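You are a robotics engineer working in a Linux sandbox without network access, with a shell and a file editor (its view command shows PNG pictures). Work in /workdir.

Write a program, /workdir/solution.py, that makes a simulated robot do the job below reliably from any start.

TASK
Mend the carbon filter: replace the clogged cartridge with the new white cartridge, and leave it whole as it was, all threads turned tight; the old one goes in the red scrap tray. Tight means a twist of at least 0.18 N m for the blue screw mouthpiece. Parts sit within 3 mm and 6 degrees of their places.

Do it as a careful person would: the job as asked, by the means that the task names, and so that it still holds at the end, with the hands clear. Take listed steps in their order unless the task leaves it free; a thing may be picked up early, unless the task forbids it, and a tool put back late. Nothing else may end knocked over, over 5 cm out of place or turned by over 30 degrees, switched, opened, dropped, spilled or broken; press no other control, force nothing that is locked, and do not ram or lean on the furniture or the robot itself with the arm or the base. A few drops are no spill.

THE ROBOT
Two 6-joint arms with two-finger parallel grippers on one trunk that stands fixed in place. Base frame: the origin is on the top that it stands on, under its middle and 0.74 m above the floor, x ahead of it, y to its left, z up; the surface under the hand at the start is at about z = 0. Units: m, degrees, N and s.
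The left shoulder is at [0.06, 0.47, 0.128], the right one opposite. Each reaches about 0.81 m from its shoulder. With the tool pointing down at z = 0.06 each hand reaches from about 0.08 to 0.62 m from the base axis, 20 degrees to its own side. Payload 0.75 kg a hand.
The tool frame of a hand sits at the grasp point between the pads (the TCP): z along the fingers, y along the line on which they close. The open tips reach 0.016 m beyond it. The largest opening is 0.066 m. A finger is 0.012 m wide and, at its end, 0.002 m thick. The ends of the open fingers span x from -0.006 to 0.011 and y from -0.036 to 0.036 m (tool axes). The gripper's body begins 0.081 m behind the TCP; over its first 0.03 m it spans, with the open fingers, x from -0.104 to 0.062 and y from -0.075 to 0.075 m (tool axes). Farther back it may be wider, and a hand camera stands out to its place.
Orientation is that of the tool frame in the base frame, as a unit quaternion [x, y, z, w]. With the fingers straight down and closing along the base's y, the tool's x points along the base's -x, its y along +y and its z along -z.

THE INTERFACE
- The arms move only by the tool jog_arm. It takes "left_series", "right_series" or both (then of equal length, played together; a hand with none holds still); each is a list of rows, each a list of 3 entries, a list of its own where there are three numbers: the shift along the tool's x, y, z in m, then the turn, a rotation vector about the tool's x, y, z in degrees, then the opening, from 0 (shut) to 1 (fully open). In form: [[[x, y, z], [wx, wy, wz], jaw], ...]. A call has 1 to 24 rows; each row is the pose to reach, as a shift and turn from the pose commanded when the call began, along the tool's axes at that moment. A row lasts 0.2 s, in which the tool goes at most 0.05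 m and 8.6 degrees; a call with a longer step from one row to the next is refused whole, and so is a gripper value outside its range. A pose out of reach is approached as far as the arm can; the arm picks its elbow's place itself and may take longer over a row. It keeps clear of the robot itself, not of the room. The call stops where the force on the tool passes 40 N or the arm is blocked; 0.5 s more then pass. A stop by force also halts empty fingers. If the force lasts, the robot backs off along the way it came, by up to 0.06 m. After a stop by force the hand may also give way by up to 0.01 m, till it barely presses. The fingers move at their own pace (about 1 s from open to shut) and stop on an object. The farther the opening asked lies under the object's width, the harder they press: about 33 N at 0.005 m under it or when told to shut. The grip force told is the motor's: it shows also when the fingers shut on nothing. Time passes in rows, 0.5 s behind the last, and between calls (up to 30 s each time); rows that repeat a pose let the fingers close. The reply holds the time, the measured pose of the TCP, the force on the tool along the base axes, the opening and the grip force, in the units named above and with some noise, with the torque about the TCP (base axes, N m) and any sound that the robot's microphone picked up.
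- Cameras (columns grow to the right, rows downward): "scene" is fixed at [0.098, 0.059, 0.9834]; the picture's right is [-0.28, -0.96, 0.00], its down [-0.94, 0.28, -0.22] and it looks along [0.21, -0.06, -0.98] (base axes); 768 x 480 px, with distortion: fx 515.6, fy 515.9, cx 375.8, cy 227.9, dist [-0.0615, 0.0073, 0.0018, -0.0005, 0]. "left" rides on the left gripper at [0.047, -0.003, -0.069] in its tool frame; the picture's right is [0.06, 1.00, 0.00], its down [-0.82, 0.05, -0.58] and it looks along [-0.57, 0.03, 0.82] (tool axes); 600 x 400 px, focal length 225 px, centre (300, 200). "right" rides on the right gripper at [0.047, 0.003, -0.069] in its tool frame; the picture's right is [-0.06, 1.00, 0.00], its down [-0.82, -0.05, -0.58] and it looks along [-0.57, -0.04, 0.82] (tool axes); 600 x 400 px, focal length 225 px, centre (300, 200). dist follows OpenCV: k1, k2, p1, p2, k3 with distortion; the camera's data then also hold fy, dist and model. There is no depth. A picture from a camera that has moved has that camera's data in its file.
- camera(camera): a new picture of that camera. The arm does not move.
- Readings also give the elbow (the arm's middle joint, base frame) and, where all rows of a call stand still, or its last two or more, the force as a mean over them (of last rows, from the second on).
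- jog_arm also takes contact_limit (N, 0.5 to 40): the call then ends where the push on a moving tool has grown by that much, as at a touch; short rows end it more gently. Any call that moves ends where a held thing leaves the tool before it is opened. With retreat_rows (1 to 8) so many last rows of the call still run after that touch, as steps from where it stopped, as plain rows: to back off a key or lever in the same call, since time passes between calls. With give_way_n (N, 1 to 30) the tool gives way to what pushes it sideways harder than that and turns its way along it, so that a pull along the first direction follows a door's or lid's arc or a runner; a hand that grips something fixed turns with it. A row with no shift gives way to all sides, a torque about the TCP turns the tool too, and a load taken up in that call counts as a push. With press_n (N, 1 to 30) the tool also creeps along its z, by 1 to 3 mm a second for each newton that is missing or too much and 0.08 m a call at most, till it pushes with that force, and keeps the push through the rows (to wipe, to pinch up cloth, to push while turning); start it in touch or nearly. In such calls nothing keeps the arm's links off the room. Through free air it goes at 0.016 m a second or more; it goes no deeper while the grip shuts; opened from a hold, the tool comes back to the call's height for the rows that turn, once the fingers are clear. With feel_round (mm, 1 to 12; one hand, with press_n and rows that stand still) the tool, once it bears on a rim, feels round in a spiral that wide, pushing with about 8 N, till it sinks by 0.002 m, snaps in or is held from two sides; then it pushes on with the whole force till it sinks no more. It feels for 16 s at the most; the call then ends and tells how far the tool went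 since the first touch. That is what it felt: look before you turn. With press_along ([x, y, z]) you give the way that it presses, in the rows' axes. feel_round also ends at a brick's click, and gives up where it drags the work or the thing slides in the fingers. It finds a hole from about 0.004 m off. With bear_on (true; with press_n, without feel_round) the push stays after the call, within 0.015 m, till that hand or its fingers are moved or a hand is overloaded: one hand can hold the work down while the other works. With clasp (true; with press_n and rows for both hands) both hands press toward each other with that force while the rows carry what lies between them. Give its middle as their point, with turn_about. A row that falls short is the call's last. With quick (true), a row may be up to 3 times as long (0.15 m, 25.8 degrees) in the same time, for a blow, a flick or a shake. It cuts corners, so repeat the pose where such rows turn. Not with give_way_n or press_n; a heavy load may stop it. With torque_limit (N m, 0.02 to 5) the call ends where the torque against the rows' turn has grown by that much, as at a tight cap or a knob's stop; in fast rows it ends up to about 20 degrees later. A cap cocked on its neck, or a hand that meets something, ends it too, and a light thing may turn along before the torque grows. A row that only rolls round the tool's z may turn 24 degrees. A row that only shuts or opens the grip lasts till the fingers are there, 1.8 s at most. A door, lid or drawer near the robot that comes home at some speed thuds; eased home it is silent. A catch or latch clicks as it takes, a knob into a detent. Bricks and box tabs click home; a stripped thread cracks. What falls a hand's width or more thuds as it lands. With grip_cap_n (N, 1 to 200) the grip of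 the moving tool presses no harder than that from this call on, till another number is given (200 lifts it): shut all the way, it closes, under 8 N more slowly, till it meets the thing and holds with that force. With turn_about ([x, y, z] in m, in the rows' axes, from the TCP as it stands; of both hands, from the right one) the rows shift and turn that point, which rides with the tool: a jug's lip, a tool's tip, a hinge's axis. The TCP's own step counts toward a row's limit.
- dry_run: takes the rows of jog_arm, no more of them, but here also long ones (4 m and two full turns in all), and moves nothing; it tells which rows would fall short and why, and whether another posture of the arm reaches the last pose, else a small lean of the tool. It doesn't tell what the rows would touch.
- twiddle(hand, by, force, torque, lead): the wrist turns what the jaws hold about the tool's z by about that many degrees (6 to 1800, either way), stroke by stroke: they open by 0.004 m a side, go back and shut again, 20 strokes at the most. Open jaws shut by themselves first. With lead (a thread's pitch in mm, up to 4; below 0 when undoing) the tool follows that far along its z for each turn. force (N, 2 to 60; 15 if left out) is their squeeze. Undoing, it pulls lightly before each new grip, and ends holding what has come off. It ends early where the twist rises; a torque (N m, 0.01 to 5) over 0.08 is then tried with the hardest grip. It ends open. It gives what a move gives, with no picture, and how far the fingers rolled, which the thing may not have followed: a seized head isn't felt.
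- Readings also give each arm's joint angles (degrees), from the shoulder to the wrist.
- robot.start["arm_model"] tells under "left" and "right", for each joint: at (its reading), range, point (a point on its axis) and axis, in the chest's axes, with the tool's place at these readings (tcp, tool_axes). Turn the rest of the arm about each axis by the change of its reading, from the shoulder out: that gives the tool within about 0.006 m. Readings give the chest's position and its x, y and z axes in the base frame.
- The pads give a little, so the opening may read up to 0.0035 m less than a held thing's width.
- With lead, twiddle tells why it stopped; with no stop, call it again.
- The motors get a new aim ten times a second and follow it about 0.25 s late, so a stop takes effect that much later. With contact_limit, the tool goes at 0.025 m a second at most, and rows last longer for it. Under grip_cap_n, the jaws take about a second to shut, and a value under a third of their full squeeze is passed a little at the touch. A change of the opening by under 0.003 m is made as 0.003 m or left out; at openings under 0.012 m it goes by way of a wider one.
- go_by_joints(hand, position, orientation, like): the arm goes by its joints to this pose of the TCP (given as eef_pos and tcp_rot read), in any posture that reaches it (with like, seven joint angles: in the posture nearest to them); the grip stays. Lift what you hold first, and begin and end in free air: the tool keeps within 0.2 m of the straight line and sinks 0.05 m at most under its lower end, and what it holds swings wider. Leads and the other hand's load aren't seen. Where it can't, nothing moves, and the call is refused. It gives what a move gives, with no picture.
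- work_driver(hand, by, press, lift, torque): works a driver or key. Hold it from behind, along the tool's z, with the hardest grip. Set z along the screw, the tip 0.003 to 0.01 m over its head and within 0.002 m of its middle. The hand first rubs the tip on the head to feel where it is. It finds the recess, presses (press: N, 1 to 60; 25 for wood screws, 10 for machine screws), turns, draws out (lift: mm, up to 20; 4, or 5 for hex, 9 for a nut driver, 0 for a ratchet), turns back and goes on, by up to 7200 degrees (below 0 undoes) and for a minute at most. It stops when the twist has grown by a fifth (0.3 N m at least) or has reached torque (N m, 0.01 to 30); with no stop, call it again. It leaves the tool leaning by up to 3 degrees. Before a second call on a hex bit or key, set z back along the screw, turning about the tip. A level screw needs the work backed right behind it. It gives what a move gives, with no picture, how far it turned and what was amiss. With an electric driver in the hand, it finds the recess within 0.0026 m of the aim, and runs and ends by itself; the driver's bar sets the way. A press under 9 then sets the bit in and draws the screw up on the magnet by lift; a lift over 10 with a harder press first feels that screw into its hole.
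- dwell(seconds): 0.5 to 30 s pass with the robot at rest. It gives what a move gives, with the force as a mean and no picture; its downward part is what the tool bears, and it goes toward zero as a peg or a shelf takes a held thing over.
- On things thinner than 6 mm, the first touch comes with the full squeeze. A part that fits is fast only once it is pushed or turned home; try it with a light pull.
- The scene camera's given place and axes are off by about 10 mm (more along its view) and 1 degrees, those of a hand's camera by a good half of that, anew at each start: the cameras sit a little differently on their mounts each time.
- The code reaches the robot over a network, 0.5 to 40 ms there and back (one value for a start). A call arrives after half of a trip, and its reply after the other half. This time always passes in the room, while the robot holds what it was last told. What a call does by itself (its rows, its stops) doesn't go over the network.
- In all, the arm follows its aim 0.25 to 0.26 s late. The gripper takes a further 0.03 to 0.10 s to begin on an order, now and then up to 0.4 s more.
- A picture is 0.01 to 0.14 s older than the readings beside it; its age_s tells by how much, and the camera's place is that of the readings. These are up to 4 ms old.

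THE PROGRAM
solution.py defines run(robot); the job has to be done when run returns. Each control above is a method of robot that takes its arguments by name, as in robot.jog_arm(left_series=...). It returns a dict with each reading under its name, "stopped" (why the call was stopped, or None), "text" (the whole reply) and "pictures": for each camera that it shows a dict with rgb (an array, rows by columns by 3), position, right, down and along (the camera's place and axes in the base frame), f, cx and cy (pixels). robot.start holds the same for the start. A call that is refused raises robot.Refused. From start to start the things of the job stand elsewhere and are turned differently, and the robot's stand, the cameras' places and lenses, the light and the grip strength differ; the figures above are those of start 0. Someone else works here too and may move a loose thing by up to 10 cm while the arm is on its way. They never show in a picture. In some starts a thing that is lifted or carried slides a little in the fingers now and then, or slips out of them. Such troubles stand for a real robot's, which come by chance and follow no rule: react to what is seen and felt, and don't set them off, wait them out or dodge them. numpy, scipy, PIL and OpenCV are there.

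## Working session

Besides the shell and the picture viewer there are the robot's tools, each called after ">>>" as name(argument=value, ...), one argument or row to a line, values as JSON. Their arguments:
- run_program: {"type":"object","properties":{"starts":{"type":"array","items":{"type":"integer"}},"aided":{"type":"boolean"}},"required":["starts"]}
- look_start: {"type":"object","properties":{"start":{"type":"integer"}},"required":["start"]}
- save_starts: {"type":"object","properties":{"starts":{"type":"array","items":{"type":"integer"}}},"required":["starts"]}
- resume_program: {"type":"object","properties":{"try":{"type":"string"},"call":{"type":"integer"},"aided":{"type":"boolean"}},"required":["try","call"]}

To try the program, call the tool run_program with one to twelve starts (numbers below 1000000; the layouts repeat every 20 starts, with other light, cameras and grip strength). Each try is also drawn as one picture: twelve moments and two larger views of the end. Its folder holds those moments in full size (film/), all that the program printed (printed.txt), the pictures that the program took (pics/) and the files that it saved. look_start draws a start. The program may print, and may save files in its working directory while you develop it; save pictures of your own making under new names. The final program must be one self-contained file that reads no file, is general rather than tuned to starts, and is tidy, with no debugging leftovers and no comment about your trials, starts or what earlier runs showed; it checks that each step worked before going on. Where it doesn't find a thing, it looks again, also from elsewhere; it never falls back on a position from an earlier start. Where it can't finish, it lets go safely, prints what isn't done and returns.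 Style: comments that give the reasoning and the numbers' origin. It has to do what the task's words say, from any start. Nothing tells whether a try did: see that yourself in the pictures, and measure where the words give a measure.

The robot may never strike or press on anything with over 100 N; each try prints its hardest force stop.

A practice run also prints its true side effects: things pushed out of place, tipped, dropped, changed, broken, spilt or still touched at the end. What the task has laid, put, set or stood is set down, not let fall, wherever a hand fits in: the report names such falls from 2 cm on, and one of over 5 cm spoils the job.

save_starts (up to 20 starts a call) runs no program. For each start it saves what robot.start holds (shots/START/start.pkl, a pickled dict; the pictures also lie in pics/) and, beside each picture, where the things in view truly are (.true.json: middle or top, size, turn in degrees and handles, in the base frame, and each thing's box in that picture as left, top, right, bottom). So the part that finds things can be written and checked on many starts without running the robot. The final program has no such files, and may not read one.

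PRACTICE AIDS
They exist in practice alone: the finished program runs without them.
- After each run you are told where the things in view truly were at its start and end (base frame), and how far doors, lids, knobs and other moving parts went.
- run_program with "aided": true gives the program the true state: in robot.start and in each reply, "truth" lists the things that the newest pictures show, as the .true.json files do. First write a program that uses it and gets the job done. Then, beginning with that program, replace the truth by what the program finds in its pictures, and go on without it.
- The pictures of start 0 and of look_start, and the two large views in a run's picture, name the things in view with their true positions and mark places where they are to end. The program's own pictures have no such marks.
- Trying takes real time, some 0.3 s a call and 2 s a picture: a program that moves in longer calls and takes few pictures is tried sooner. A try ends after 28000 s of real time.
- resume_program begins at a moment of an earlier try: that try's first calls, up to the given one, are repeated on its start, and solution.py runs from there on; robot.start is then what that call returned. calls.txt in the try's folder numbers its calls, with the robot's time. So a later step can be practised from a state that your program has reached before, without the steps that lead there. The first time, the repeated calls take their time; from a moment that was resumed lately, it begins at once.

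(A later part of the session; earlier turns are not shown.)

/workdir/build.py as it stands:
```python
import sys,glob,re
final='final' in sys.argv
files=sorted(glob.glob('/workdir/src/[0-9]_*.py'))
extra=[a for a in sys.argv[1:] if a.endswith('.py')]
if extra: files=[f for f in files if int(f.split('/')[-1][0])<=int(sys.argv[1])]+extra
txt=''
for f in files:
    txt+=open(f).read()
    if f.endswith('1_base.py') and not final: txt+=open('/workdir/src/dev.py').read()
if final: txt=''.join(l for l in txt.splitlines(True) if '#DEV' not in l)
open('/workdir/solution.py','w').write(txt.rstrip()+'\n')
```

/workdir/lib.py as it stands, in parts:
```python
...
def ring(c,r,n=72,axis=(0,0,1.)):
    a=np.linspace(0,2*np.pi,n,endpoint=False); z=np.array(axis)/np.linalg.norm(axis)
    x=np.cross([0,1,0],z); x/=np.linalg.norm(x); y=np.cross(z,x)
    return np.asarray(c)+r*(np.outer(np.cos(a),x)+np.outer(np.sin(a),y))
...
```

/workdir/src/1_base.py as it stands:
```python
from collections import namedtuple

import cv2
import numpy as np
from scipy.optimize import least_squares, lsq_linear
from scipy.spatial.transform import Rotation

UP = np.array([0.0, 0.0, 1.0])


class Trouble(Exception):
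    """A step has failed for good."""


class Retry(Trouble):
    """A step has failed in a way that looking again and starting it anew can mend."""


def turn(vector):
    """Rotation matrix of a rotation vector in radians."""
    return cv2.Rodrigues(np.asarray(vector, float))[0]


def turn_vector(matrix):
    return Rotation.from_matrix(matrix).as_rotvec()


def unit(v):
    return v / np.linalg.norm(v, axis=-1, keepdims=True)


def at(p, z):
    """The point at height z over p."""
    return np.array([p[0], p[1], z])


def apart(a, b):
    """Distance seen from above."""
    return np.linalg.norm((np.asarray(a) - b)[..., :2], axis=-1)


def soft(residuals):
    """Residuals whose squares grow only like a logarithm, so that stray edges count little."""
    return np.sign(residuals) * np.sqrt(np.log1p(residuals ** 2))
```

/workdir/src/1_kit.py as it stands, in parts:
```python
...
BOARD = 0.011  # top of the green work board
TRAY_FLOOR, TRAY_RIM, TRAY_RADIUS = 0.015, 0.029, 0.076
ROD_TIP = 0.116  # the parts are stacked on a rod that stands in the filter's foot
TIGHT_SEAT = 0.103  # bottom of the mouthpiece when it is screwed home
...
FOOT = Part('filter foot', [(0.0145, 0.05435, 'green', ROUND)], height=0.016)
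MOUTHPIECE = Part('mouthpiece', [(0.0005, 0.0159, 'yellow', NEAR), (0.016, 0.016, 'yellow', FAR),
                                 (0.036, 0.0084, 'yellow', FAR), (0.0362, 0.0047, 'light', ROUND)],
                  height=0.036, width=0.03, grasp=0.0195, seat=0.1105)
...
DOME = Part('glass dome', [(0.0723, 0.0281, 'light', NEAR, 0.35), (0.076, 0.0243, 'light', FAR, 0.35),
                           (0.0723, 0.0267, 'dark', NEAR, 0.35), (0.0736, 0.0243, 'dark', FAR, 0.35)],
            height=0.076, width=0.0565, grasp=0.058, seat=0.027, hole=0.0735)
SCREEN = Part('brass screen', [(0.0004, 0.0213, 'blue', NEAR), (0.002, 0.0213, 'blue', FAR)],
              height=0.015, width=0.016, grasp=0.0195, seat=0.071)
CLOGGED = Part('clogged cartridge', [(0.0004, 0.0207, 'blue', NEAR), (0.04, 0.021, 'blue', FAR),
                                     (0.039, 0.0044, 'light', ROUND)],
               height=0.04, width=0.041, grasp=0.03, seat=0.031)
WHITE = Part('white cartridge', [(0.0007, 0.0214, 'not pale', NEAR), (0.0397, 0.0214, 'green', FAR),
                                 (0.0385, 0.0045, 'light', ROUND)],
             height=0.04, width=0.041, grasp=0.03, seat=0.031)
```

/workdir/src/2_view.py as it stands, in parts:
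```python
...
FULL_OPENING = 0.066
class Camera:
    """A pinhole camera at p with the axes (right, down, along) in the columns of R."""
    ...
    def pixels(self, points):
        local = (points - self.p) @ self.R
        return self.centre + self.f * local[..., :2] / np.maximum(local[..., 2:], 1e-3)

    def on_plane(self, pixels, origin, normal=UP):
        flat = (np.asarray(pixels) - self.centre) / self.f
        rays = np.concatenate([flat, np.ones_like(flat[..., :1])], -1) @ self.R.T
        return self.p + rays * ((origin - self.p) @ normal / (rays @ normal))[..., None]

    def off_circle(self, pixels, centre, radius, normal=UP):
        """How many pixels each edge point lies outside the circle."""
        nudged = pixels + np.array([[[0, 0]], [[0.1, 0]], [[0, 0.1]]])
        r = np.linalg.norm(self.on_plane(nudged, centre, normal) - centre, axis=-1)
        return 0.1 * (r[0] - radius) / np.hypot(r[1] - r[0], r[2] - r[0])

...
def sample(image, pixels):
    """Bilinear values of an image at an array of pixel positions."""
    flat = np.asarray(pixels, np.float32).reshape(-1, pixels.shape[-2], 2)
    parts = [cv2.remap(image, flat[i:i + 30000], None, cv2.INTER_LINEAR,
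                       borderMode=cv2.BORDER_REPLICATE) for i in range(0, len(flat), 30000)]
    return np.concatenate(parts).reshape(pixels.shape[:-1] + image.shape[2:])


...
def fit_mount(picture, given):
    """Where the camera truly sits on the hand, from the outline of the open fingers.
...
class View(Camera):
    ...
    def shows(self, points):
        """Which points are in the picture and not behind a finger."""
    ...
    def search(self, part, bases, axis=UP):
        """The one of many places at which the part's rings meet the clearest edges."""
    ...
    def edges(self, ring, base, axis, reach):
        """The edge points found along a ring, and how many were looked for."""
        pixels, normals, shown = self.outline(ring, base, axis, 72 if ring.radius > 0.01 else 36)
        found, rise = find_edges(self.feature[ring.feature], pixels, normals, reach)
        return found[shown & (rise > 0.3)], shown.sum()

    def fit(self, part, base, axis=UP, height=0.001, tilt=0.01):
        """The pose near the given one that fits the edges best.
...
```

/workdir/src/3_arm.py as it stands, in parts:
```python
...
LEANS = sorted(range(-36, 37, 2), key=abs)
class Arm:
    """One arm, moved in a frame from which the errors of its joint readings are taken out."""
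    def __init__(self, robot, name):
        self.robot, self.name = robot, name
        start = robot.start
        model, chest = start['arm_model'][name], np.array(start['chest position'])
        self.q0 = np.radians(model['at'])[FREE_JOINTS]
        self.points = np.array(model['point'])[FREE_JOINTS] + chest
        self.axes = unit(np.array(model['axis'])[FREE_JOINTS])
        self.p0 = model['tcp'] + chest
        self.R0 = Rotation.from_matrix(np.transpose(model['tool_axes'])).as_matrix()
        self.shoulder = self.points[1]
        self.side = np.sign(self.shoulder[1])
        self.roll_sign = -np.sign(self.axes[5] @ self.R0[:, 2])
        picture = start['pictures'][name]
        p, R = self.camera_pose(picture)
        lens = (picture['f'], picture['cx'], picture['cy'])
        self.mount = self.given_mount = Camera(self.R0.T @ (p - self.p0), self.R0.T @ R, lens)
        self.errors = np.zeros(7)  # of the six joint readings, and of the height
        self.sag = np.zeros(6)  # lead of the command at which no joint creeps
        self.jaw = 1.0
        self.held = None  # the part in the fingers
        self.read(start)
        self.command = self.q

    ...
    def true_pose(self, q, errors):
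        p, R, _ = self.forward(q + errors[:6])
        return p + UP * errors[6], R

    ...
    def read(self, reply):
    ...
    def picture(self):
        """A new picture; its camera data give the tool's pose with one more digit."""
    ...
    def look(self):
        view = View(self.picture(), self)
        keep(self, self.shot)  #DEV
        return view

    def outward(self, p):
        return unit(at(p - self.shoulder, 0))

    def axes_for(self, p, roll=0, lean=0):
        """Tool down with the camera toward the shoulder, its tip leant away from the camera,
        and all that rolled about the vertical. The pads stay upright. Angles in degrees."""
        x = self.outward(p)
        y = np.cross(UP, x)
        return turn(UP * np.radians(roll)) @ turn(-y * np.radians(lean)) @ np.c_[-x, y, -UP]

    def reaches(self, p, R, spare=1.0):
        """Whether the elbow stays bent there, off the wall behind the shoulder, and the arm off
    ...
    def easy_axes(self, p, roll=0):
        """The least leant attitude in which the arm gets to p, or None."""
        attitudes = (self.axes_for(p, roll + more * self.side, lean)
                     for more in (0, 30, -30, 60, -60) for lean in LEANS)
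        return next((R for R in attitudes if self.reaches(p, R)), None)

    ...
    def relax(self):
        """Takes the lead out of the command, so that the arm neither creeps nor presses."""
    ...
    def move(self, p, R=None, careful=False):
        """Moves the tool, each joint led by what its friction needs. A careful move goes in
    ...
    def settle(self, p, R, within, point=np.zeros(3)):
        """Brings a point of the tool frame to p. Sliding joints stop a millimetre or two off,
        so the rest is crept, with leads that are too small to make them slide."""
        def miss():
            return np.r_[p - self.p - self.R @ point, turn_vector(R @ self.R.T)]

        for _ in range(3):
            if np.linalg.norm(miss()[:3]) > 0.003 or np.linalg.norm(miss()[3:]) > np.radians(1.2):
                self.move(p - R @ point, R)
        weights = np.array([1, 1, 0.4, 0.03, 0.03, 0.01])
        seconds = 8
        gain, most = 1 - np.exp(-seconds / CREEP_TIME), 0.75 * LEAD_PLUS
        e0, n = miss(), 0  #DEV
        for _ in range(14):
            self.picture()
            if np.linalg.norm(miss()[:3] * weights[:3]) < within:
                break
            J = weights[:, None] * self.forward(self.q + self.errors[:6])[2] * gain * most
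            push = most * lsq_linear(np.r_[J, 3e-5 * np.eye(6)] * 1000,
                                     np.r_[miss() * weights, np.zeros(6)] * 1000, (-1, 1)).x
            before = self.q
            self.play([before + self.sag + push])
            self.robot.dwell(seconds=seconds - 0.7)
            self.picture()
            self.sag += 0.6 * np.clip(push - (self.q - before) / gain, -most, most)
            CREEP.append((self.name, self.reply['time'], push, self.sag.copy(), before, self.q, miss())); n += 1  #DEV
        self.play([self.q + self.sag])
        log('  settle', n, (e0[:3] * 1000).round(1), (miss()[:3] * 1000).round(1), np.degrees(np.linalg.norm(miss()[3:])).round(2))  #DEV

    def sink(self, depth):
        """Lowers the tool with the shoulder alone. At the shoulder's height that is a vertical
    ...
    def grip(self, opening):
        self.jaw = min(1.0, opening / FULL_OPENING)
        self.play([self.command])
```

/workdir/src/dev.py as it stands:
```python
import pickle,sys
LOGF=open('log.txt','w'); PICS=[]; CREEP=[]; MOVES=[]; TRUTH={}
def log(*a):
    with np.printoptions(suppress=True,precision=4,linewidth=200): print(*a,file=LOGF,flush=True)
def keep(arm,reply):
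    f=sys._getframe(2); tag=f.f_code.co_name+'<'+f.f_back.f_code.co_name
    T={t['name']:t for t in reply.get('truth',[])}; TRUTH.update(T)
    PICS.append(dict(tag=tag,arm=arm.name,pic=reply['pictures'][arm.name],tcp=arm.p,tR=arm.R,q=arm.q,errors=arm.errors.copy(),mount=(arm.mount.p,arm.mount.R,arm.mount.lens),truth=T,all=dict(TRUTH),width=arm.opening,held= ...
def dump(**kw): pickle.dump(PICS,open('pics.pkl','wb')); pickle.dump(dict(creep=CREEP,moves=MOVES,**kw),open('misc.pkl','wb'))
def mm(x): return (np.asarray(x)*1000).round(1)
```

```bash
cd /workdir && python3 - <<'EOF'
s=open('src/3_arm.py').read()
old=s[s.index("        e0, n = miss(), 0  #DEV"):s.index("            J = weights[:, None]")]
new='''        self.picture()
        e0, n = miss(), 0  #DEV
        for _ in range(14):
            if np.linalg.norm(miss()[:3] * weights[:3]) < within:
                break
'''
s=s.replace(old,new)
open('src/3_arm.py','w').write(s)
s=open('src/1_base.py').read()
s=s.replace('''def soft(''','''def square(centre, reach, step, heights=(0,)):
    """A grid of points round centre."""
    ticks = np.arange(-reach, reach + 1e-9, step)
    return centre + np.stack(np.meshgrid(ticks, ticks, heights, indexing='ij'), -1).reshape(-1, 3)


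def soft(''')
open('src/1_base.py','w').write(s)
s=open('src/2_view.py').read()
s=s.rstrip()+'''

    def find(self, part, bases, height=0.001):
        """The best sighting of an upright part at or near one of the given places."""
        return self.fit(part, self.search(part, bases), height=height)

    def colours(self, points):
        """How green the picture is at the points; nan where they don't show."""
        return np.where(self.shows(points), sample(self.feature['green'], self.pixels(points)), np.nan)

    def ground(self, z, step):
        """A square of points at height z that covers the clear part of the picture."""
        middle = self.on_plane(self.centre * [1, 0.5], UP * z)
        points = square(middle, 0.28, step)
        return points.reshape(int(np.sqrt(len(points))), -1, 3)

    def find_tray(self):
        """The middle of the red tray, and the share of it that the picture shows."""
        step = 0.003
        points = self.ground((TRAY_FLOOR + TRAY_RIM) / 2, step)
        # The tray reads about -8; brass and the clogged cartridge, the next reddest, -3.
        red = (self.colours(points) < -5).astype(np.uint8)
        n, labels, stats, _ = cv2.connectedComponentsWithStats(cv2.dilate(red, np.ones((7, 7))))
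        if n < 2:
            return None, 0
        cells = points[(labels == 1 + stats[1:, cv2.CC_STAT_AREA].argmax()) & (red > 0)]
        middle, size, _ = cv2.minAreaRect(cells[:, :2].astype(np.float32) * 1000)
        share = np.sort(size) / 1000 / TRAY_SIZE
        return at(np.array(middle) / 1000, TRAY_FLOOR), np.minimum(share, 1 / (share + 1e-9)).prod()


'''
open('src/2_view.py','w').write(s)
s=open('src/1_kit.py').read()
s=s.replace("TRAY_FLOOR, TRAY_RIM, TRAY_RADIUS = 0.015, 0.029, 0.076","TRAY_FLOOR, TRAY_RIM, TRAY_SIZE = 0.015, 0.029, np.array([0.095, 0.12])")
open('src/1_kit.py','w').write(s)
EOF
cat > src/4_bench.py <<'EOF'
# ---------------------------------------------------------------- the bench

SEEN = 0.55  # a sighting's least quality; a wrong place hardly gets to 0.45
TRAVEL_HEIGHT = 0.18  # of the empty hand: its tips pass 0.017 over the loose mouthpiece
CARRY_HEIGHT = ROD_TIP + 0.017  # of a carried part's bottom


class Calibration:
    """The errors of the arms' readings and the filter's place, from many views of the filter.

    Its foot and its mouthpiece lie on one vertical at known heights. That fixes the tilt and
    height of each hand, and views from several sides fix the rest."""

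    # How far each unknown may be off, after the task's figures: six joints, the height, and
    # what the fit to the fingers has left of the camera's shift and turn.
    SPREAD = np.r_[np.radians([1.5] * 3 + [2.5] * 3), 0.002, [0.0003] * 3, np.radians([0.15] * 3)]
    # Outward and sideways from the filter, height, roll and lean of the hand.
    POSES = [(-0.03, 0, 0.2, 0, 0), (-0.05, 0, 0.23, 0, 0), (-0.03, 0.04, 0.18, 0, 0),
             (-0.07, 0, 0.19, 0, 20), (-0.09, 0, 0.15, 0, 0), (-0.03, -0.04, 0.18, 0, 0),
             (-0.005, 0, 0.172, -70, 0), (-0.005, 0, 0.172, 70, 0), (0, 0, 0.165, 0, 0)]

    def __init__(self, arms, foot):
        self.guess = self.foot = foot
        self.mounts = {arm: arm.mount for arm in arms}
        self.x = np.zeros(2 + len(arms) * len(self.SPREAD))
        self.circles = []

    def unpack(self, x):
        models = {arm: (e[:7], Camera(mount.p + e[7:10], turn(e[10:]) @ mount.R, mount.lens))
                  for (arm, mount), e in zip(self.mounts.items(), x[2:].reshape(2, -1) * self.SPREAD)}
        return self.guess + at(x * 0.02, 0), models

    def misfit(self, x):
        foot, models = self.unpack(x)
        residuals = [x]
        for view, circles in self.circles:
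            errors, mount = models[view.arm]
            p, R = view.arm.true_pose(view.q, errors)
            camera = Camera(p + R @ mount.p, R @ mount.R, mount.lens)
            residuals += [0.45 * soft(camera.off_circle(points, at(foot, z), radius) / 0.6)
                          for z, radius, points in circles]
        return np.concatenate(residuals)

    def add(self, view):
        """Takes in a view. Says whether the filter was seen in it."""
        first = all(other.arm is not view.arm for other, _ in self.circles)
        places = (0.04, 0.002, (-0.012, -0.006, 0, 0.006, 0.012)) if first else (0.012, 0.001, (-0.004, 0, 0.004))
        circles = []
        for part, z in ((FOOT, BOARD), (MOUTHPIECE, TIGHT_SEAT)):
            base = view.search(part, square(at(self.foot, z), *places))
            seen = view.fit(part, base, height=0.01, tilt=3 if first else 1)
            log('   cal', view.arm.name, part.name, round(seen.quality, 2), mm(seen.base - at(self.foot, z)))  #DEV
            if seen.quality > 0.45:
                # The mouthpiece's ribbed skirt helps to find it, but is too rough to measure by.
                circles += [(z + ring.z, ring.radius, points) for ring, points
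                            in zip(part.rings, seen.edges) if part is FOOT or ring.radius < 0.01]
        if circles:
            self.circles.append((view, circles))
            self.x = least_squares(self.misfit, self.x, max_nfev=5).x
            self.foot, models = self.unpack(self.x)
            for arm, model in models.items():
                arm.errors, arm.mount = model
                arm.place(arm.q)
        return len(circles) > 1


def hand_points(opening):
    """Points on the underside of the hand, in the tool frame, after the task's figures."""
    body = [(x, y, -0.081) for x in np.linspace(-0.104, 0.062, 9) for y in np.linspace(-0.075, 0.075, 9)]
    camera = [(x, y, -0.06) for x in (0.04, 0.07) for y in (-0.02, 0, 0.02)]
    # A finger grows from its tip by 0.42 a unit of height outward, and by 0.3 to either side.
    fingers = [(x * (0.008 + 0.3 * up), y * (opening / 2 + 0.003 + 0.42 * up), 0.016 - up)
               for up in np.linspace(0, 0.09, 10) for x in (-1, 0, 1) for y in (-1, 1)]
    return np.array(body + camera + fingers)


class Bench:
    """Where things are, and how the hands get about among them."""

    def __init__(self, robot):
        self.arms = [Arm(robot, 'left'), Arm(robot, 'right')]
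        self.foot = self.tray = None
        self.places = {}  # the middle of each part's bottom
        self.spots = np.zeros((0, 3))  # bare board to stand a part on
        self.easel = np.inf  # x at which the leaflet's easel stands on the board

    def on_rod(self, base):
        return apart(base, self.foot) < 0.015

    def in_tray(self, base):
        return apart(base, self.tray) < 0.035

    def nearest_arm(self, p):
        return min(self.arms, key=lambda arm: apart(p, arm.shoulder))

    def home(self, arm):
        """Parks an arm on its own side, clear of the other one and of the easel."""
        rest = arm.shoulder + [0.32, -0.14 * arm.side, 0.12]
        if apart(arm.p, rest) > 0.03:
            self.rise(arm)
            arm.move(rest)

    @staticmethod
    def safe_height(arm):
        return CARRY_HEIGHT + arm.held.grasp if arm.held else TRAVEL_HEIGHT

    def rise(self, arm):
        p = at(arm.p, self.safe_height(arm))
        if arm.p[2] < p[2] - 0.008:
            arm.move(p, arm.R if arm.reaches(p, arm.R, spare=0.5) else None)

    def travel(self, arm, p, R=None):
        """Up, over all things and down to p, with the other arm out of the way."""
        self.home(self.arms[arm is self.arms[0]])
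        if apart(arm.p, p) > 0.015:
            self.rise(arm)
            over = at(p, self.safe_height(arm))
            if p[2] < over[2] - 0.005:
                arm.move(over, R if R is not None and arm.reaches(over, R) else None)
        arm.move(p, R)

    def sweep(self, arm, azimuth):
        """Views along a line from the shoulder, swung in by azimuth degrees from straight ahead."""
        way = turn(UP * np.radians(-azimuth * arm.side))[:, 0]
        views = []
        for out in (0.22, 0.32, 0.44):
            p = at(arm.shoulder + out * way, 0.25)
            self.travel(arm, p)
            views.append(arm.look())
        return views

    def survey(self):
        """Finds the filter, calibrates the arms on it, and maps what else is there."""
        for arm in self.arms:
            arm.mount, share = fit_mount(arm.robot.start['pictures'][arm.name], arm.given_mount)
            self.home(arm)
            other, other_share = fit_mount(arm.picture(), arm.given_mount)
            log('mount', share, other_share, mm(other.p - arm.mount.p))  #DEV
            if other_share > share:
                arm.mount = other
        views = []
        for azimuth in (55, 35, 68):
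            for arm in self.arms:
                views += self.sweep(arm, azimuth)
            # Till the arms are calibrated, things seem up to 0.015 too high or low.
            seen = max((view.find(FOOT, self.visible(view, FOOT, BOARD + dz, 0.003), height=0.01)
                        for view in views[-6:] for dz in (-0.012, 0, 0.012)),
                       key=lambda seen: len(seen.edges[0]))
            log('foot', seen.base, seen.quality, len(seen.edges[0]))  #DEV
            if len(seen.edges[0]) > 30:
                break
        else:
            raise Trouble('the filter was not found')
        views += self.calibrate(at(seen.base, BOARD))
        for view in views:
            view.place()
        self.map_board(views)
        self.tray, share = max((view.find_tray() for view in views), key=lambda found: found[1])
        if share < 0.3:
            raise Trouble('the scrap tray was not found')
        self.places = {part: at(self.foot, part.seat) for part in (MOUTHPIECE, DOME, SCREEN, CLOGGED)}
        seen = max((self.search_board(view, WHITE) for view in views[:-12]), key=lambda seen: seen.quality)
        self.places[WHITE] = at(seen.base, BOARD)
        log('survey', self.foot, 'tray', self.tray, round(share, 2), 'white', seen.base, round(seen.quality, 2), 'easel', self.easel, len(self.spots))  #DEV
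        if seen.quality < SEEN and not self.look_for(WHITE):
            raise Trouble('the white cartridge was not found')

    def calibrate(self, foot):
        calibration, views = Calibration(self.arms, foot), []
        # The nearer arm sees the filter best. It comes last, as it then stays to work.
        for arm in sorted(self.arms, key=lambda arm: -apart(foot, arm.shoulder)):
            good = 0
            for out, aside, z, roll, lean in calibration.POSES:
                foot, way = calibration.foot, arm.outward(calibration.foot)
                out -= max(0, apart(foot, arm.shoulder) - 0.54)  # as far as the arm reaches upright
                p = at(foot + out * way + aside * np.cross(UP, way), z)
                R = arm.axes_for(p, roll, lean)
                if arm.reaches(p, R, spare=0.5):
                    self.home(self.arms[arm is self.arms[0]])
                    arm.move(p, R)
                    views.append(arm.look())
                    good += calibration.add(views[-1])
            log('cal', arm.name, good, np.degrees(arm.errors[:6]).round(2), mm(arm.errors[6]), calibration.foot, calibration.misfit(calibration.x)[28:].std())  #DEV
            if good < 2:
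                raise Trouble(f'the {arm.name} hand did not get a clear view of the filter')
        self.foot = calibration.foot
        return views

    def map_board(self, views):
        """Bare board is what any view shows about as green as the board round the filter."""
        step = 0.005
        cells = square(self.foot, 0.35, step)
        cells = cells.reshape(int(np.sqrt(len(cells))), -1, 3)
        bare, distance = np.zeros(cells.shape[:2], bool), apart(cells, self.foot)
        for arm in self.arms:
            colours = np.array([view.colours(cells) for view in views if view.arm is arm])
            board = np.nanmedian(colours[:, (distance > 0.08) & (distance < 0.13)])
            bare |= (colours > board - 0.6).any(0)
        room = step * cv2.distanceTransform(np.pad(bare, 1).astype(np.uint8), cv2.DIST_L2, 5)[1:-1, 1:-1]
        self.spots = cells[::2, ::2][room[::2, ::2] > 0.042]
        offsets = cells - self.foot
        covered = ~bare & (offsets[..., 0] > 0.09) & (np.abs(offsets[..., 1]) < 0.1)
        self.easel = np.median(cells[covered.argmax(0), 0, 0][covered.any(0)]) if covered.any() else np.inf
        cv2.imwrite('bare.png', cv2.resize(bare[::-1, ::-1] * np.uint8(120) + (room[::-1, ::-1] > 0.042) * np.uint8(120), None, fx=2, fy=2))  #DEV

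    @staticmethod
    def visible(view, part, z, step):
        """The places at height z at which a view would show a part."""
        bases = view.ground(z, step).reshape(-1, 3)
        return bases[view.shows(bases + UP * part.height)]

    def search_board(self, view, part):
        bases = self.visible(view, part, BOARD, 0.002)
        free = apart(bases, self.foot) > FOOT.radius + 0.01
        for other, place in self.places.items():
            free &= (apart(bases, place) > 0.025) | (other is part)
        return view.find(part, bases[free], height=0.003)

    def look_for(self, part):
        """Searches the board for a part, from ever farther round the place where it last was."""
        rounds = [(0, 1, TRAVEL_HEIGHT), (0.1, 5, 0.22), (0.22, 8, 0.25)]
        for radius, count, z in rounds:
            for angle in np.arange(count) * 2 * np.pi / count:
                p = at(self.places[part] + radius * turn(UP * angle)[:, 0], z)
                arm = self.nearest_arm(p)
                if p[0] < self.easel - 0.04 and arm.easy_axes(p) is not None:
                    self.travel(arm, p)
                    seen = self.search_board(arm.look(), part)
                    log('look_for', part.name, p, seen.base, round(seen.quality, 2))  #DEV
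                    if seen.quality > SEEN:
                        self.places[part] = at(seen.base, BOARD)
                        return True
        return False

    def find_foot(self, view):
        """Measures the filter's place anew; it stands loose and may have been shifted."""
        seen = view.find(FOOT, square(self.foot, 0.008, 0.001))
        if seen.quality < 0.4:
            seen = view.find(FOOT, self.visible(view, FOOT, BOARD, 0.002))
        if seen.quality < 0.4:
            raise Retry('the filter is not to be seen')
        shift = at(seen.base - self.foot, 0)
        log('  foot', mm(shift), round(seen.quality, 2), len(seen.edges[0]))  #DEV
        self.places = {part: place + shift * self.on_rod(place) for part, place in self.places.items()}
        self.foot = self.foot + shift
        if np.linalg.norm(shift) > 0.012:
            raise Retry('the filter has been moved')

    def clearance(self, part, base, R):
        """The gap between the hand that takes a part at base and everything else."""
        points = base + UP * part.grasp + hand_points(part.opening) @ R.T
        things = [(place, other.radius, place[2] + other.height)
                  for other, place in self.places.items() if other is not part]
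        # The foot has a nozzle that stands out to 0.075.
        things += [(self.foot, 0.075, DOME.seat), (self.foot, 0.005, ROD_TIP),
                   (self.tray, np.linalg.norm(TRAY_SIZE) / 2, TRAY_RIM)]
        gaps = [np.maximum(apart(points, middle) - radius, points[:, 2] - top).min()
                for middle, radius, top in things if apart(middle, base) > 0.035]
        # The easel leans back by 0.73 a unit of height; a little less is counted on.
        return min(gaps + [(self.easel + 0.65 * points[:, 2] - points[:, 0]).min()])

    def top(self, part, base):
        """The height that the fingertips must clear to get round a part."""
        return max(base[2] + part.height, ROD_TIP * self.on_rod(base))

    def attitude(self, arm, part, base, lean):
        """How a hand with that lean can take or leave a part at base, or None."""
        on_rod = self.on_rod(base)
        highest = max(self.top(part, base) + 0.03, (CARRY_HEIGHT if on_rod else 0.04) + part.grasp)
        for roll in (0,) if on_rod else (0, 30, -30, 60, -60, 90, -90):
            R = arm.axes_for(base, roll, lean)
            if (arm.reaches(base + UP * part.grasp, R) and arm.reaches(at(base, highest), R)
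                    and self.clearance(part, base, R) > 0.008):
                return R
        return None

    def plan(self, part, source, target):
        """The arm, and its attitudes at both ends, that carries a part upright; or None.

        At the rod the lean is kept small, so that the camera still sees the foot."""
        most = 14 if self.on_rod(source) or self.on_rod(target) else 30
        for lean in (lean for lean in LEANS if abs(lean) <= most):
            for arm in sorted(self.arms, key=lambda arm: apart(source, arm.shoulder)):
                there = self.attitude(arm, part, target, lean)
                here = None if there is None else self.attitude(arm, part, source, lean)
                if here is not None:
                    return arm, here, there
        return None

    def free_spots(self, part):
        """Where a part may be stood, the handiest first: near the filter, away from the easel."""
        free = (apart(self.spots, self.foot) > 0.125) & (apart(self.spots, self.tray) > 0.11)
        for other, place in self.places.items():
            free &= (apart(self.spots, place) > 0.095) | (other is part)
        spots, shoulder = self.spots[free], self.nearest_arm(self.foot).shoulder
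        cost = (apart(spots, self.foot) + 0.3 * apart(spots, shoulder)
                + 0.5 * np.maximum(0, spots[:, 0] - self.foot[0]))
        return spots[np.argsort(cost)]


EOF
cat > src/5_job.py <<'EOF'
# ---------------------------------------------------------------- the job

ON_ROD, IN_TRAY, ASIDE = 'on the rod', 'in the scrap tray', 'aside'
STROKE = 240  # degrees; the wrist rolls 175 each way
# The pads then cover the mouthpiece's skirt all along the thread, and the tips clear the dome.
SCREW_HEIGHT = TIGHT_SEAT + 0.0215


class Stuck(Retry):
    """A part does not come off the rod."""


class Job(Bench):
    def __init__(self, robot):
        super().__init__(robot)
        self.hold = None  # bottom and axis of the carried part, in the tool frame
        self.route = None  # where it goes, and the hand's attitude there
        self.tight_height = TIGHT_SEAT  # as the hand camera measures it

    # ------------------------------------------------------------ carrying

    def in_hand(self, view):
        """Bottom and axis of the held part in the tool frame; it may have slid in the fingers."""
        part, (p, R) = view.arm.held, view.tool
        base, axis = p + R @ self.hold[0], R @ self.hold[1]
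        seen = view.fit(part, base, axis, height=0.0015, tilt=1)
        q0 = seen.quality  #DEV
        shifts = np.mgrid[-6:7, -1:2, -14:5].reshape(3, -1).T / 1000 @ np.array([R[:, 0], R[:, 1], axis])
        tilted = [turn(R[:, 1] * np.radians(angle)) @ axis for angle in (0, -6, 6)]
        slid = max((view.fit(part, view.search(part, base + shifts, a), a, height=0.005, tilt=3)
                    for a in tilted), key=lambda seen: seen.quality)
        has_slid = slid.quality > max(seen.quality + 0.12, SEEN)
        if has_slid or seen.quality > 0.4:
            seen = slid if has_slid else seen
            base, axis = seen.base, seen.axis
        hold = R.T @ (base - p), R.T @ axis
        log('  hand', part.name, round(q0, 2), round(slid.quality, 2), 'SLID' * has_slid, mm(hold[0] - self.hold[0]), np.degrees(hold[1] - self.hold[1]).round(1))  #DEV
        if has_slid or np.linalg.norm(hold[0] - self.hold[0]) > 0.0015:
            self.hold = hold
        return hold

    def check_place(self, arm, part):
        """Looks whether a part stands where it was thought to, and takes its exact place."""
        view, base = arm.look(), self.places[part]
        if self.on_rod(base):
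            self.find_foot(view)
        else:
            seen = view.find(part, square(base, 0.014, 0.001), height=0.002)
            log('  place', part.name, mm(seen.base - base), round(seen.quality, 2))  #DEV
            if seen.quality < SEEN:
                raise Retry(f'the {part.name} is not where it was')
            self.places[part] = at(seen.base, BOARD)
        return self.places[part]

    def pick(self, arm, part, R):
        base = self.places[part]
        hover = self.top(part, base) + 0.03
        arm.grip(FULL_OPENING)
        self.travel(arm, at(base, hover), R)
        base = self.check_place(arm, part)
        arm.grip(part.opening)
        arm.settle(at(base, hover), R, within=0.0015)
        if not arm.move(base + UP * part.grasp, R, careful=True):
            raise Retry(f'the fingers do not get round the {part.name}')
        base = self.check_place(arm, part)
        arm.settle(base + UP * part.grasp, R, within=0.001)
        arm.grip(0)
        arm.held = part
        arm.relax()
        view = arm.look()
        seen = view.find(part, square(at(arm.p, base[2]), 0.005, 0.001, (-0.002, 0, 0.002)))
        log('  held', part.name, arm.opening, round(seen.quality, 2), mm(seen.base - base), mm(arm.p - base))  #DEV
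        self.hold = arm.R.T @ ((seen.base if seen.quality > SEEN else base) - arm.p), arm.R.T @ UP
        lift = (CARRY_HEIGHT if self.on_rod(base) else 0.04) - base[2]
        if not arm.move(at(base, arm.p[2] + lift), R, careful=True):
            self.lower(arm, base, R)
            raise Stuck(f'the {part.name} does not come up')

    def upright(self, R):
        """The attitude next to R in which the held part stands upright."""
        return turn(np.cross(R @ self.hold[1], UP)) @ R

    def lower(self, arm, base, R):
        """Lowers the held part till it rests at base, and only then lets go of it."""
        part = arm.held
        for press in (0.002, 0.005):
            bottom, _ = self.in_hand(arm.look())
            arm.move(base - R @ bottom - UP * press, R, careful=True)
            bottom, _ = self.in_hand(arm.look())
            gap = (arm.p + arm.R @ bottom - base)[2]
            log('  lower', part.name, mm(arm.p + arm.R @ bottom - base))  #DEV
            if gap < 0.002:
                break
        if gap > 0.0035:
            raise Retry(f'the {part.name} does not go down')
        arm.held, self.places[part] = None, base
        self.let_go(arm, part)

    def let_go(self, arm, part):
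        arm.grip(max(part.opening, arm.opening))
        clear = at(arm.p, max(arm.p[2], self.top(part, self.places[part]) + 0.03))
        arm.move(clear, arm.R if arm.reaches(clear, arm.R, spare=0) else None, careful=True)
        arm.grip(FULL_OPENING)

    def set_down(self, arm, base, R):
        part = arm.held
        if self.in_tray(base):
            self.travel(arm, at(base, self.safe_height(arm)))
            base = self.tray = self.check_tray(arm.look())
        self.travel(arm, base + UP * (part.grasp + 0.035), self.upright(R))
        self.lower(arm, base, self.upright(R))
        if not self.in_tray(base):
            self.check_place(arm, part)

    def check_tray(self, view):
        tray, share = view.find_tray()
        log('  tray', mm(tray - self.tray) if share else None, round(share, 2))  #DEV
        if share > 0.7 and apart(tray, self.tray) < 0.03:
            return tray
        if share > 0.2 and apart(tray, self.tray) > 0.03:
            self.tray = tray
            raise Retry('the scrap tray has been moved')
        return self.tray

    def thread_on(self, arm, R):
        """Puts the held part on the rod. Its hole catches the tip from about 2 mm off."""
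        part = arm.held

        def hole():
            view = arm.look()
            self.find_foot(view)
            bottom, axis = self.in_hand(view)
            return bottom + part.hole * axis

        self.in_hand(arm.look())
        # Should the tip be missed, the next aims lie round the first.
        for nudge in np.array([[0, 0, 0], [1, 0, 0], [-1, 0, 0], [0, 1, 0], [0, -1, 0]]) * 0.0013:
            upright = self.upright(R)
            self.travel(arm, at(self.foot, CARRY_HEIGHT) - upright @ self.hold[0], upright)
            point = hole()
            arm.settle(at(self.foot, CARRY_HEIGHT + part.hole), upright, 0.0015, point)
            arm.move(at(self.foot, ROD_TIP + 0.006) - upright @ point, upright, careful=True)
            for _ in range(3):
                point = hole()
                aim = at(self.foot + R @ nudge, ROD_TIP + 0.004)
                if apart(arm.p + arm.R @ point, aim) < 0.0005:
                    break
                arm.settle(aim, upright, 0.0003, point)
            truth('aim', self, arm, part)  #DEV
            arm.sink((arm.p + arm.R @ point)[2] - ROD_TIP + 0.006)
            point = hole()
            log('  entered', part.name, mm(arm.p + arm.R @ point - at(self.foot, ROD_TIP)))  #DEV
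            if (arm.p + arm.R @ point)[2] < ROD_TIP - 0.003:
                return self.lower(arm, at(self.foot, part.seat), upright)
            print(f'The {part.name} missed the rod.')
            arm.move(at(self.foot, CARRY_HEIGHT) - upright @ self.hold[0], upright, careful=True)
        raise Retry(f'the {part.name} does not go on the rod')

    def where(self, part):
        base = self.places[part]
        return ON_ROD if self.on_rod(base) else IN_TRAY if self.in_tray(base) else ASIDE

    def next_leg(self, part, goal):
        """Target, arm and attitudes for a part's next move. Where no arm reaches both ends, the
        part is stood between them for the other arm."""
        source = self.places[part]
        target = {ON_ROD: at(self.foot, part.seat), IN_TRAY: self.tray}.get(goal)
        plan = None if target is None else self.plan(part, source, target)
        if plan:
            return (target, *plan)
        for spot in self.free_spots(part):
            plan = self.plan(part, source, spot)
            if plan and (target is None or self.plan(part, spot, target)):
                return (spot, *plan)
        raise Trouble(f'no arm can bring the {part.name} {goal}')

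    def unload(self, arm):
        """Stands the held part on a free spot."""
        part = arm.held
        arm.move(at(arm.p, max(arm.p[2], self.safe_height(arm))), arm.R, careful=True)
        lean = np.degrees(np.arcsin(self.hold[1][0]))
        for spot in self.free_spots(part):
            R = self.attitude(arm, part, spot, lean)
            if R is not None:
                return self.set_down(arm, spot, R)
        raise Trouble(f'there is no room to put the {part.name} down')

    def recover(self, arm, part):
        """Gets back to empty hands and a known place for the part."""
        if arm.held:
            self.unload(arm)
            return
        if arm.p[2] < TRAVEL_HEIGHT:
            arm.grip(part.opening)
            arm.move(arm.p + UP * 0.05, arm.R if arm.reaches(arm.p + UP * 0.05, arm.R) else None)
        arm.grip(FULL_OPENING)
        if not self.look_for(part):
            # It can only have dropped back along the rod; taking it there will tell.
            self.places[part] = at(self.foot, part.seat)

    def bring(self, part, goal):
        """Moves a part to its goal, starting anew from wherever it is when a step fails."""
        arm, failed = None, False
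        for _ in range(10):
            try:
                if failed:
                    self.recover(arm, part)
                    failed = False
                    if goal == ASIDE == self.where(part):
                        return
                target, arm, here, there = self.next_leg(part, goal)
                log('BRING', part.name, goal, arm.name, self.places[part], target, 't', arm.reply['time'], 'lean', np.degrees(np.arccos(-here[2, 2])).round(), 'roll', [np.degrees(np.arctan2(*(R[:2, 1] @ arm.axes_for(p)[:2, :2]))).round() for R, p in ((here, self.places[part]), (there, target))])  #DEV
                self.pick(arm, part, here)
                if self.on_rod(target):
                    self.thread_on(arm, there)
                else:
                    self.set_down(arm, target, there)
                if self.where(part) == goal:
                    return
            except Stuck:
                raise
            except Retry as why:
                print(f'Starting a step anew: {why}.')
                log('RETRY', why, arm.reply['time'], arm.p)  #DEV
                failed = True
        raise Trouble(f'the {part.name} could not be brought {goal}')

    # ------------------------------------------------------------ screwing

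    def see_mouthpiece(self, arm):
        view = arm.look()
        heights = np.arange(-0.002, 0.0101, 0.001)
        seen = view.find(MOUTHPIECE, square(at(self.foot, TIGHT_SEAT), 0.006, 0.001, heights), height=0.005)
        log('  mouth', mm(seen.base - at(arm.p, 0)), round(seen.quality, 2), mm(arm.p[2]))  #DEV
        truth('screw', self, arm, MOUTHPIECE)  #DEV
        if seen.quality < SEEN:
            raise Retry('the mouthpiece is not on the rod')
        return seen.base

    def take_mouthpiece(self):
        """Sets the open fingers round the mouthpiece, with the wrist's axis on the rod's."""
        arm = self.nearest_arm(self.foot)
        arm.grip(FULL_OPENING)
        self.travel(arm, at(self.foot, TRAVEL_HEIGHT))
        self.find_foot(arm.look())
        arm.grip(MOUTHPIECE.opening)
        arm.settle(at(self.foot, TRAVEL_HEIGHT - 0.01), arm.easy_axes(arm.p), within=0.002)
        if not arm.move(at(self.foot, SCREW_HEIGHT), arm.axes_for(self.foot), careful=True):
            raise Retry('the fingers do not get round the mouthpiece')
        self.centre(arm)
        return arm

    def centre(self, arm):
        """Strokes off the axis would drag the loose filter about."""
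        self.find_foot(arm.look())
        arm.settle(at(self.see_mouthpiece(arm), SCREW_HEIGHT), arm.axes_for(self.foot), within=0.0004)

    def swing_back(self, arm, way):
        """Opens after a stroke and rolls back for the next. Returns the mouthpiece's height."""
        arm.grip(MOUTHPIECE.width + 0.011)
        arm.roll(-way * STROKE / 2)
        base = self.see_mouthpiece(arm)
        if apart(base, arm.p) > 0.001:
            self.centre(arm)
        arm.roll(-way * STROKE / 2)
        return base[2]

    @staticmethod
    def pinch(arm):
        arm.grip(MOUTHPIECE.width - 0.01)

    def unscrew(self):
        """Turns till the mouthpiece no longer rises; on its thread it gains 0.8 mm a stroke."""
        arm = self.take_mouthpiece()
        heights = [self.see_mouthpiece(arm)[2]]
        if heights[0] < TIGHT_SEAT + 0.002:
            self.tight_height = heights[0]
        arm.roll(-STROKE / 2)
        for _ in range(24):
            self.pinch(arm)
            arm.roll(STROKE)
            heights.append(self.swing_back(arm, 1))
            if len(heights) > 3 and heights[-1] > MOUTHPIECE.seat - 0.003 and heights[-1] < heights[-4] + 0.001:
                break
        else:
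            raise Trouble('the mouthpiece does not come loose')
        arm.roll(STROKE / 2)
        self.let_go(arm, MOUTHPIECE)

    def screw_on(self):
        arm = self.take_mouthpiece()
        left = self.see_mouthpiece(arm)[2] - self.tight_height
        arm.roll(STROKE / 2)
        for _ in range(24):
            self.pinch(arm)
            # Whole strokes only while the seat is two of them away: a fast one ends too late.
            if left > 0.0018:
                if arm.roll(-STROKE, torque_limit=0.15):
                    raise Retry('the mouthpiece turns hard')
            elif self.feel_home(arm):
                break
            left = self.swing_back(arm, -1) - self.tight_height
        else:
            raise Trouble('the mouthpiece does not get tight')
        arm.grip(MOUTHPIECE.opening)
        self.let_go(arm, MOUTHPIECE)

    def feel_home(self, arm):
        """One stroke in small steps. Says whether the mouthpiece got tight in it.

        The wrist's friction reads as 0.06 N m. From the seat on the twist grows by 0.013 N m a
        degree, and at a reading of about 0.35 the whole filter would turn on the board. A
        reading of 0.29 is thus safe, and well over the 0.18 asked for."""
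        for _ in range(STROKE // 6):
            arm.roll(-6)
            if arm.reading['torque'][2] > 0.17:
                break
        else:
            return False
        twists = [arm.reading['torque'][2]]
        while len(twists) < 8 and np.mean(twists[-2:]) < 0.285:
            arm.roll(-3)
            twists.append(arm.reading['torque'][2])
        log('  twists', np.array(twists))  #DEV
        truth('tight', self, arm, MOUTHPIECE)  #DEV
        if max(twists) < 0.25:
            raise Retry('the mouthpiece is not tight yet')
        return True

    # ------------------------------------------------------------ the whole

    def mend(self):
        self.survey()
        self.unscrew()
        for part in (MOUTHPIECE, DOME, SCREEN):
            self.bring(part, ASIDE)
        self.bring(CLOGGED, IN_TRAY)
        for part in (WHITE, SCREEN, DOME, MOUTHPIECE):
            self.bring(part, ON_ROD)
        self.screw_on()


def run(robot):
    job = Job(robot)
    try:
        job.mend()
        print('The filter is mended.')
    except Trouble as why:
        print(f'Not done: {why}.')
    finally:  #DEV
        dump()  #DEV
    for arm in job.arms:
        job.home(arm)
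EOF
cat >> src/dev.py <<'EOF'
NAMES={'mouthpiece':'blue screw mouthpiece','glass dome':'glass filter dome','brass screen':'brass filter screen'}
def truth(tag,job,arm,part):
    t=TRUTH.get(NAMES.get(part.name,part.name)); f=TRUTH.get('steel filter foot')
    if t and f: log('   true',tag,t['centre'],t['yaw'],t['tilt'],'foot',f['centre'][:2],f['yaw'])
EOF
python3 build.py && python3 -c "import solution" && rm -f log.txt
```

```text
(no output)
```

>>> run_program(
  starts=[3],
  aided=true,
)

```text
start 3: the program crashed; ended at 401 s after 261 calls; force stops 0; side effects: cf nut is still touched; picture: runs/023_start3/film.png
truly, at the start (base frame, m): white cartridge middle [0.344, -0.114, 0.031], turned -152.0 degrees; glass filter dome middle [0.305, 0.052, 0.065], turned -90.0 degrees; blue screw mouthpiece middle [0.305, 0.052, 0.121], turned -90.0 degrees; scrap top [0.265, 0.287, 0.015], turned -90.0 degrees; steel filter foot middle [0.316, 0.052, 0.064], turned -90.0 degrees; red scrap tray middle [0.265, 0.287, 0.02], turned -90.0 degrees; green work board middle [0.415, 0.052, 0.006], turned -90.0 degrees; filter leaflet middle [0.572, 0.052, 0.144], turned -90.0 degrees
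truly, at the end (base frame, m): white cartridge middle [0.344, -0.114, 0.031], turned -151.0 degrees; glass filter dome middle [0.305, 0.052, 0.065], turned -90.0 degrees; blue screw mouthpiece middle [0.244, 0.161, 0.062], turned 22.0 degrees; steel filter foot middle [0.316, 0.052, 0.064], turned -90.0 degrees; red scrap tray middle [0.265, 0.287, 0.02], turned -90.0 degrees; green work board middle [0.415, 0.052, 0.006], turned -90.0 degrees; filter leaflet middle [0.572, 0.052, 0.144], turned -90.0 degrees
Traceback (most recent call last):
  File "solution.py", line 1222, in run
    job.mend()
    ~~~~~~~~^^
  File "solution.py", line 1212, in mend
    self.bring(part, ASIDE)
    ~~~~~~~~~~^^^^^^^^^^^^^
  File "solution.py", line 1093, in bring
    self.set_down(arm, target, there)
    ~~~~~~~~~~~~~^^^^^^^^^^^^^^^^^^^^
  File "solution.py", line 987, in set_down
    self.lower(arm, base, self.upright(R))
    ~~~~~~~~~~^^^^^^^^^^^^^^^^^^^^^^^^^^^^
  File "solution.py", line 963, in lower
    bottom, _ = self.in_hand(arm.look())
                ~~~~~~~~~~~~^^^^^^^^^^^^
  File "solution.py", line 913, in in_hand
    log('  hand', part.name, round(q0, 2), round(slid.quality, 2), 'SLID' * has_slid, mm(hold[0] - self.hold[0]), np.degrees(hold[1] - self.hold[1]).round(1))  #DEV
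                                                                   ~~~~~~~^~~~~~~~~~
TypeError: can't multiply sequence by non-int of type 'numpy.bool'
```

```bash
cd /workdir && sed -i "s/'SLID' \* has_slid/'SLID' * int(has_slid)/" src/5_job.py && cat runs/023_start3/log.txt | cut -c1-170
```

```text
mount 0.9722222222222222 0.9722222222222222 [-0.1 -0.   0. ]
mount 1.0 1.0 [-0.1 -0.   0.1]
foot [0.3065 0.0448 0.019 ] 0.8194444444444444 59
   cal right filter foot 0.69 [-3.6 19.2  5.7]
   cal right mouthpiece 0.81 [-3.4 18.8 -0.4]
   cal right filter foot 0.74 [1.  2.2 1.7]
   cal right mouthpiece 0.78 [ 2.1  2.9 -6.6]
   cal right filter foot 0.76 [-0.3  0.8 -2.3]
   cal right mouthpiece 0.86 [ 1.1  1.5 -4.9]
   cal right filter foot 0.85 [-0.2 -2.2 -0.6]
   cal right mouthpiece 0.82 [ 1.1  1.2 -3.9]
   cal right filter foot 0.74 [ 0.1 -0.5  0.1]
   cal right mouthpiece 0.8 [ 1.5  2.  -2. ]
   cal right filter foot 0.76 [ 0.9 -0.4 -0.3]
   cal right mouthpiece 0.83 [ 0.9  2.1 -2.3]
   cal right filter foot 0.71 [ 1.3  1.3 -1.3]
   cal right mouthpiece 0.89 [ 1.9  1.4 -2.1]
   cal right filter foot 0.42 [-0.1  0.3  0.1]
   cal right mouthpiece 0.73 [-0.   1.3 -1.8]
   cal right filter foot 0.6 [-0.   0.4  0.7]
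   cal right mouthpiece 0.85 [ 0.8  1.1 -2.2]
cal right 9 [-0.43  0.   -0.26  0.04  2.5  -1.02] -1.9 [0.3002 0.0495 0.011 ] 0.35219752738624893
   cal left filter foot 0.72 [ 4.  -7.7  2.3]
   cal left mouthpiece 0.89 [ 3.  -6.4 -0.2]
   cal left filter foot 0.68 [0.2 0.5 2. ]
   cal left mouthpiece 0.89 [ 0.8 -0.2 -1.3]
   cal left filter foot 0.72 [0.4 1.  0.6]
   cal left mouthpiece 0.89 [ 0.5  0.2 -1.8]
   cal left filter foot 0.76 [-0.3 -0.1 -0.4]
   cal left mouthpiece 0.91 [-0.2 -0.1 -0.6]
   cal left filter foot 0.75 [ 0.2 -0.4  0. ]
   cal left mouthpiece 0.91 [-0.1 -0.5 -0.5]
   cal left filter foot 0.71 [ 0.1 -0.7 -0.7]
   cal left mouthpiece 0.9 [ 0.7 -0.5 -1.9]
   cal left filter foot 0.62 [ 0.3 -0.7  1.2]
   cal left mouthpiece 0.88 [ 0.2 -1.  -2.1]
   cal left filter foot 0.75 [ 0.3  0.2 -0.5]
   cal left mouthpiece 0.87 [ 0.3  0.3 -1.4]
   cal left filter foot 0.72 [-0.1 -0.4  0.2]
   cal left mouthpiece 0.85 [ 0.  0. -1.]
cal left 9 [ 0.1  -0.33  0.61  0.11  1.32 -0.11] -0.2 [0.2966 0.0511 0.011 ] 0.3142915791469625
survey [0.2966 0.0511 0.011 ] tray [0.2597 0.2873 0.015 ] 0.95 white [ 0.3365 -0.1167  0.0113] 1.0 easel 0.471582294065976 1178
  foot [-0.2 -0.4  0. ] 0.61 44
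  settle 0 [-0.5 -0.7  0. ] [-0.  -1.2  0.1] 0.17
  foot [-0.3  0.1  0. ] 0.59 41
  mouth [ -1.   -0.2 103. ] 0.83 127.1
   true screw [0.305, 0.052, 0.121] -90.0 0 foot [0.316, 0.052] -90.0
  settle 6 [-1.  -0.2 -2.6] [ 0.3 -0.8  0. ] 0.22
  mouth [  0.1  -0.4 103. ] 0.84 124.6
   true screw [0.305, 0.052, 0.121] -90.0 0 foot [0.316, 0.052] -90.0
  mouth [ -0.3  -0.1 103.7] 0.81 124.6
   true screw [0.305, 0.052, 0.121] 150.0 0 foot [0.316, 0.052] -90.0
  mouth [  0.1  -0.6 104.6] 0.81 125.1
   true screw [0.305, 0.052, 0.122] 28.0 0 foot [0.316, 0.052] -90.0
  mouth [ -0.2   0.1 105.3] 0.82 124.8
   true screw [0.305, 0.052, 0.123] -93.0 0 foot [0.316, 0.052] -90.0
  mouth [  0.1  -0.4 106.2] 0.84 125.9
   true screw [0.305, 0.052, 0.124] 146.0 0 foot [0.316, 0.052] -90.0
  mouth [ -0.2   0.2 107.1] 0.82 126.4
   true screw [0.305, 0.052, 0.125] 26.0 0 foot [0.316, 0.052] -90.0
  mouth [ -0.4  -0.3 108.1] 0.85 126.9
   true screw [0.305, 0.052, 0.126] -95.0 0 foot [0.316, 0.052] -90.0
  mouth [ -0.5   0.4 108.9] 0.83 127.2
   true screw [0.305, 0.052, 0.126] 143.0 0 foot [0.316, 0.052] -90.0
  mouth [ -0.8   0.9 109.6] 0.84 127.5
   true screw [0.305, 0.052, 0.127] 23.0 0 foot [0.316, 0.052] -90.0
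  foot [0.1 0.  0. ] 0.66 43
  mouth [ -0.8   0.9 109.7] 0.85 127.5
   true screw [0.305, 0.052, 0.127] 23.0 0 foot [0.316, 0.052] -90.0
  settle 8 [ 0.2 -1.1  0.5] [ 0.5 -0.2 -0.3] 0.11
  mouth [ -0.1  -0.1 110.5] 0.81 125.6
   true screw [0.305, 0.052, 0.128] -98.0 0 foot [0.316, 0.052] -90.0
  mouth [  0.2  -0.3 110.5] 0.84 125.4
   true screw [0.305, 0.052, 0.128] 142.0 0 foot [0.316, 0.052] -90.0
  mouth [  0.5  -0.4 110.5] 0.84 125.2
   true screw [0.305, 0.052, 0.128] 21.0 0 foot [0.316, 0.052] -90.0
BRING mouthpiece aside left [0.2962 0.0509 0.1105] [0.2366 0.1611 0.011 ] t 373.8 lean 0.0 roll [np.float64(0.0), np.float64(0.0)]
  foot [ 0.3 -0.1  0. ] 0.69 50
  settle 0 [0.7 1.1 1.3] [1.2 0.7 1.4] 0.23
  foot [-0.2  0.   0. ] 0.63 44
  settle 0 [0.2 0.9 0.3] [0.8 0.5 0.3] 0.22
  held mouthpiece 0.0305 0.85 [-0.2  0.3  0.2] [ 0.8 -0.5 19.4]
```

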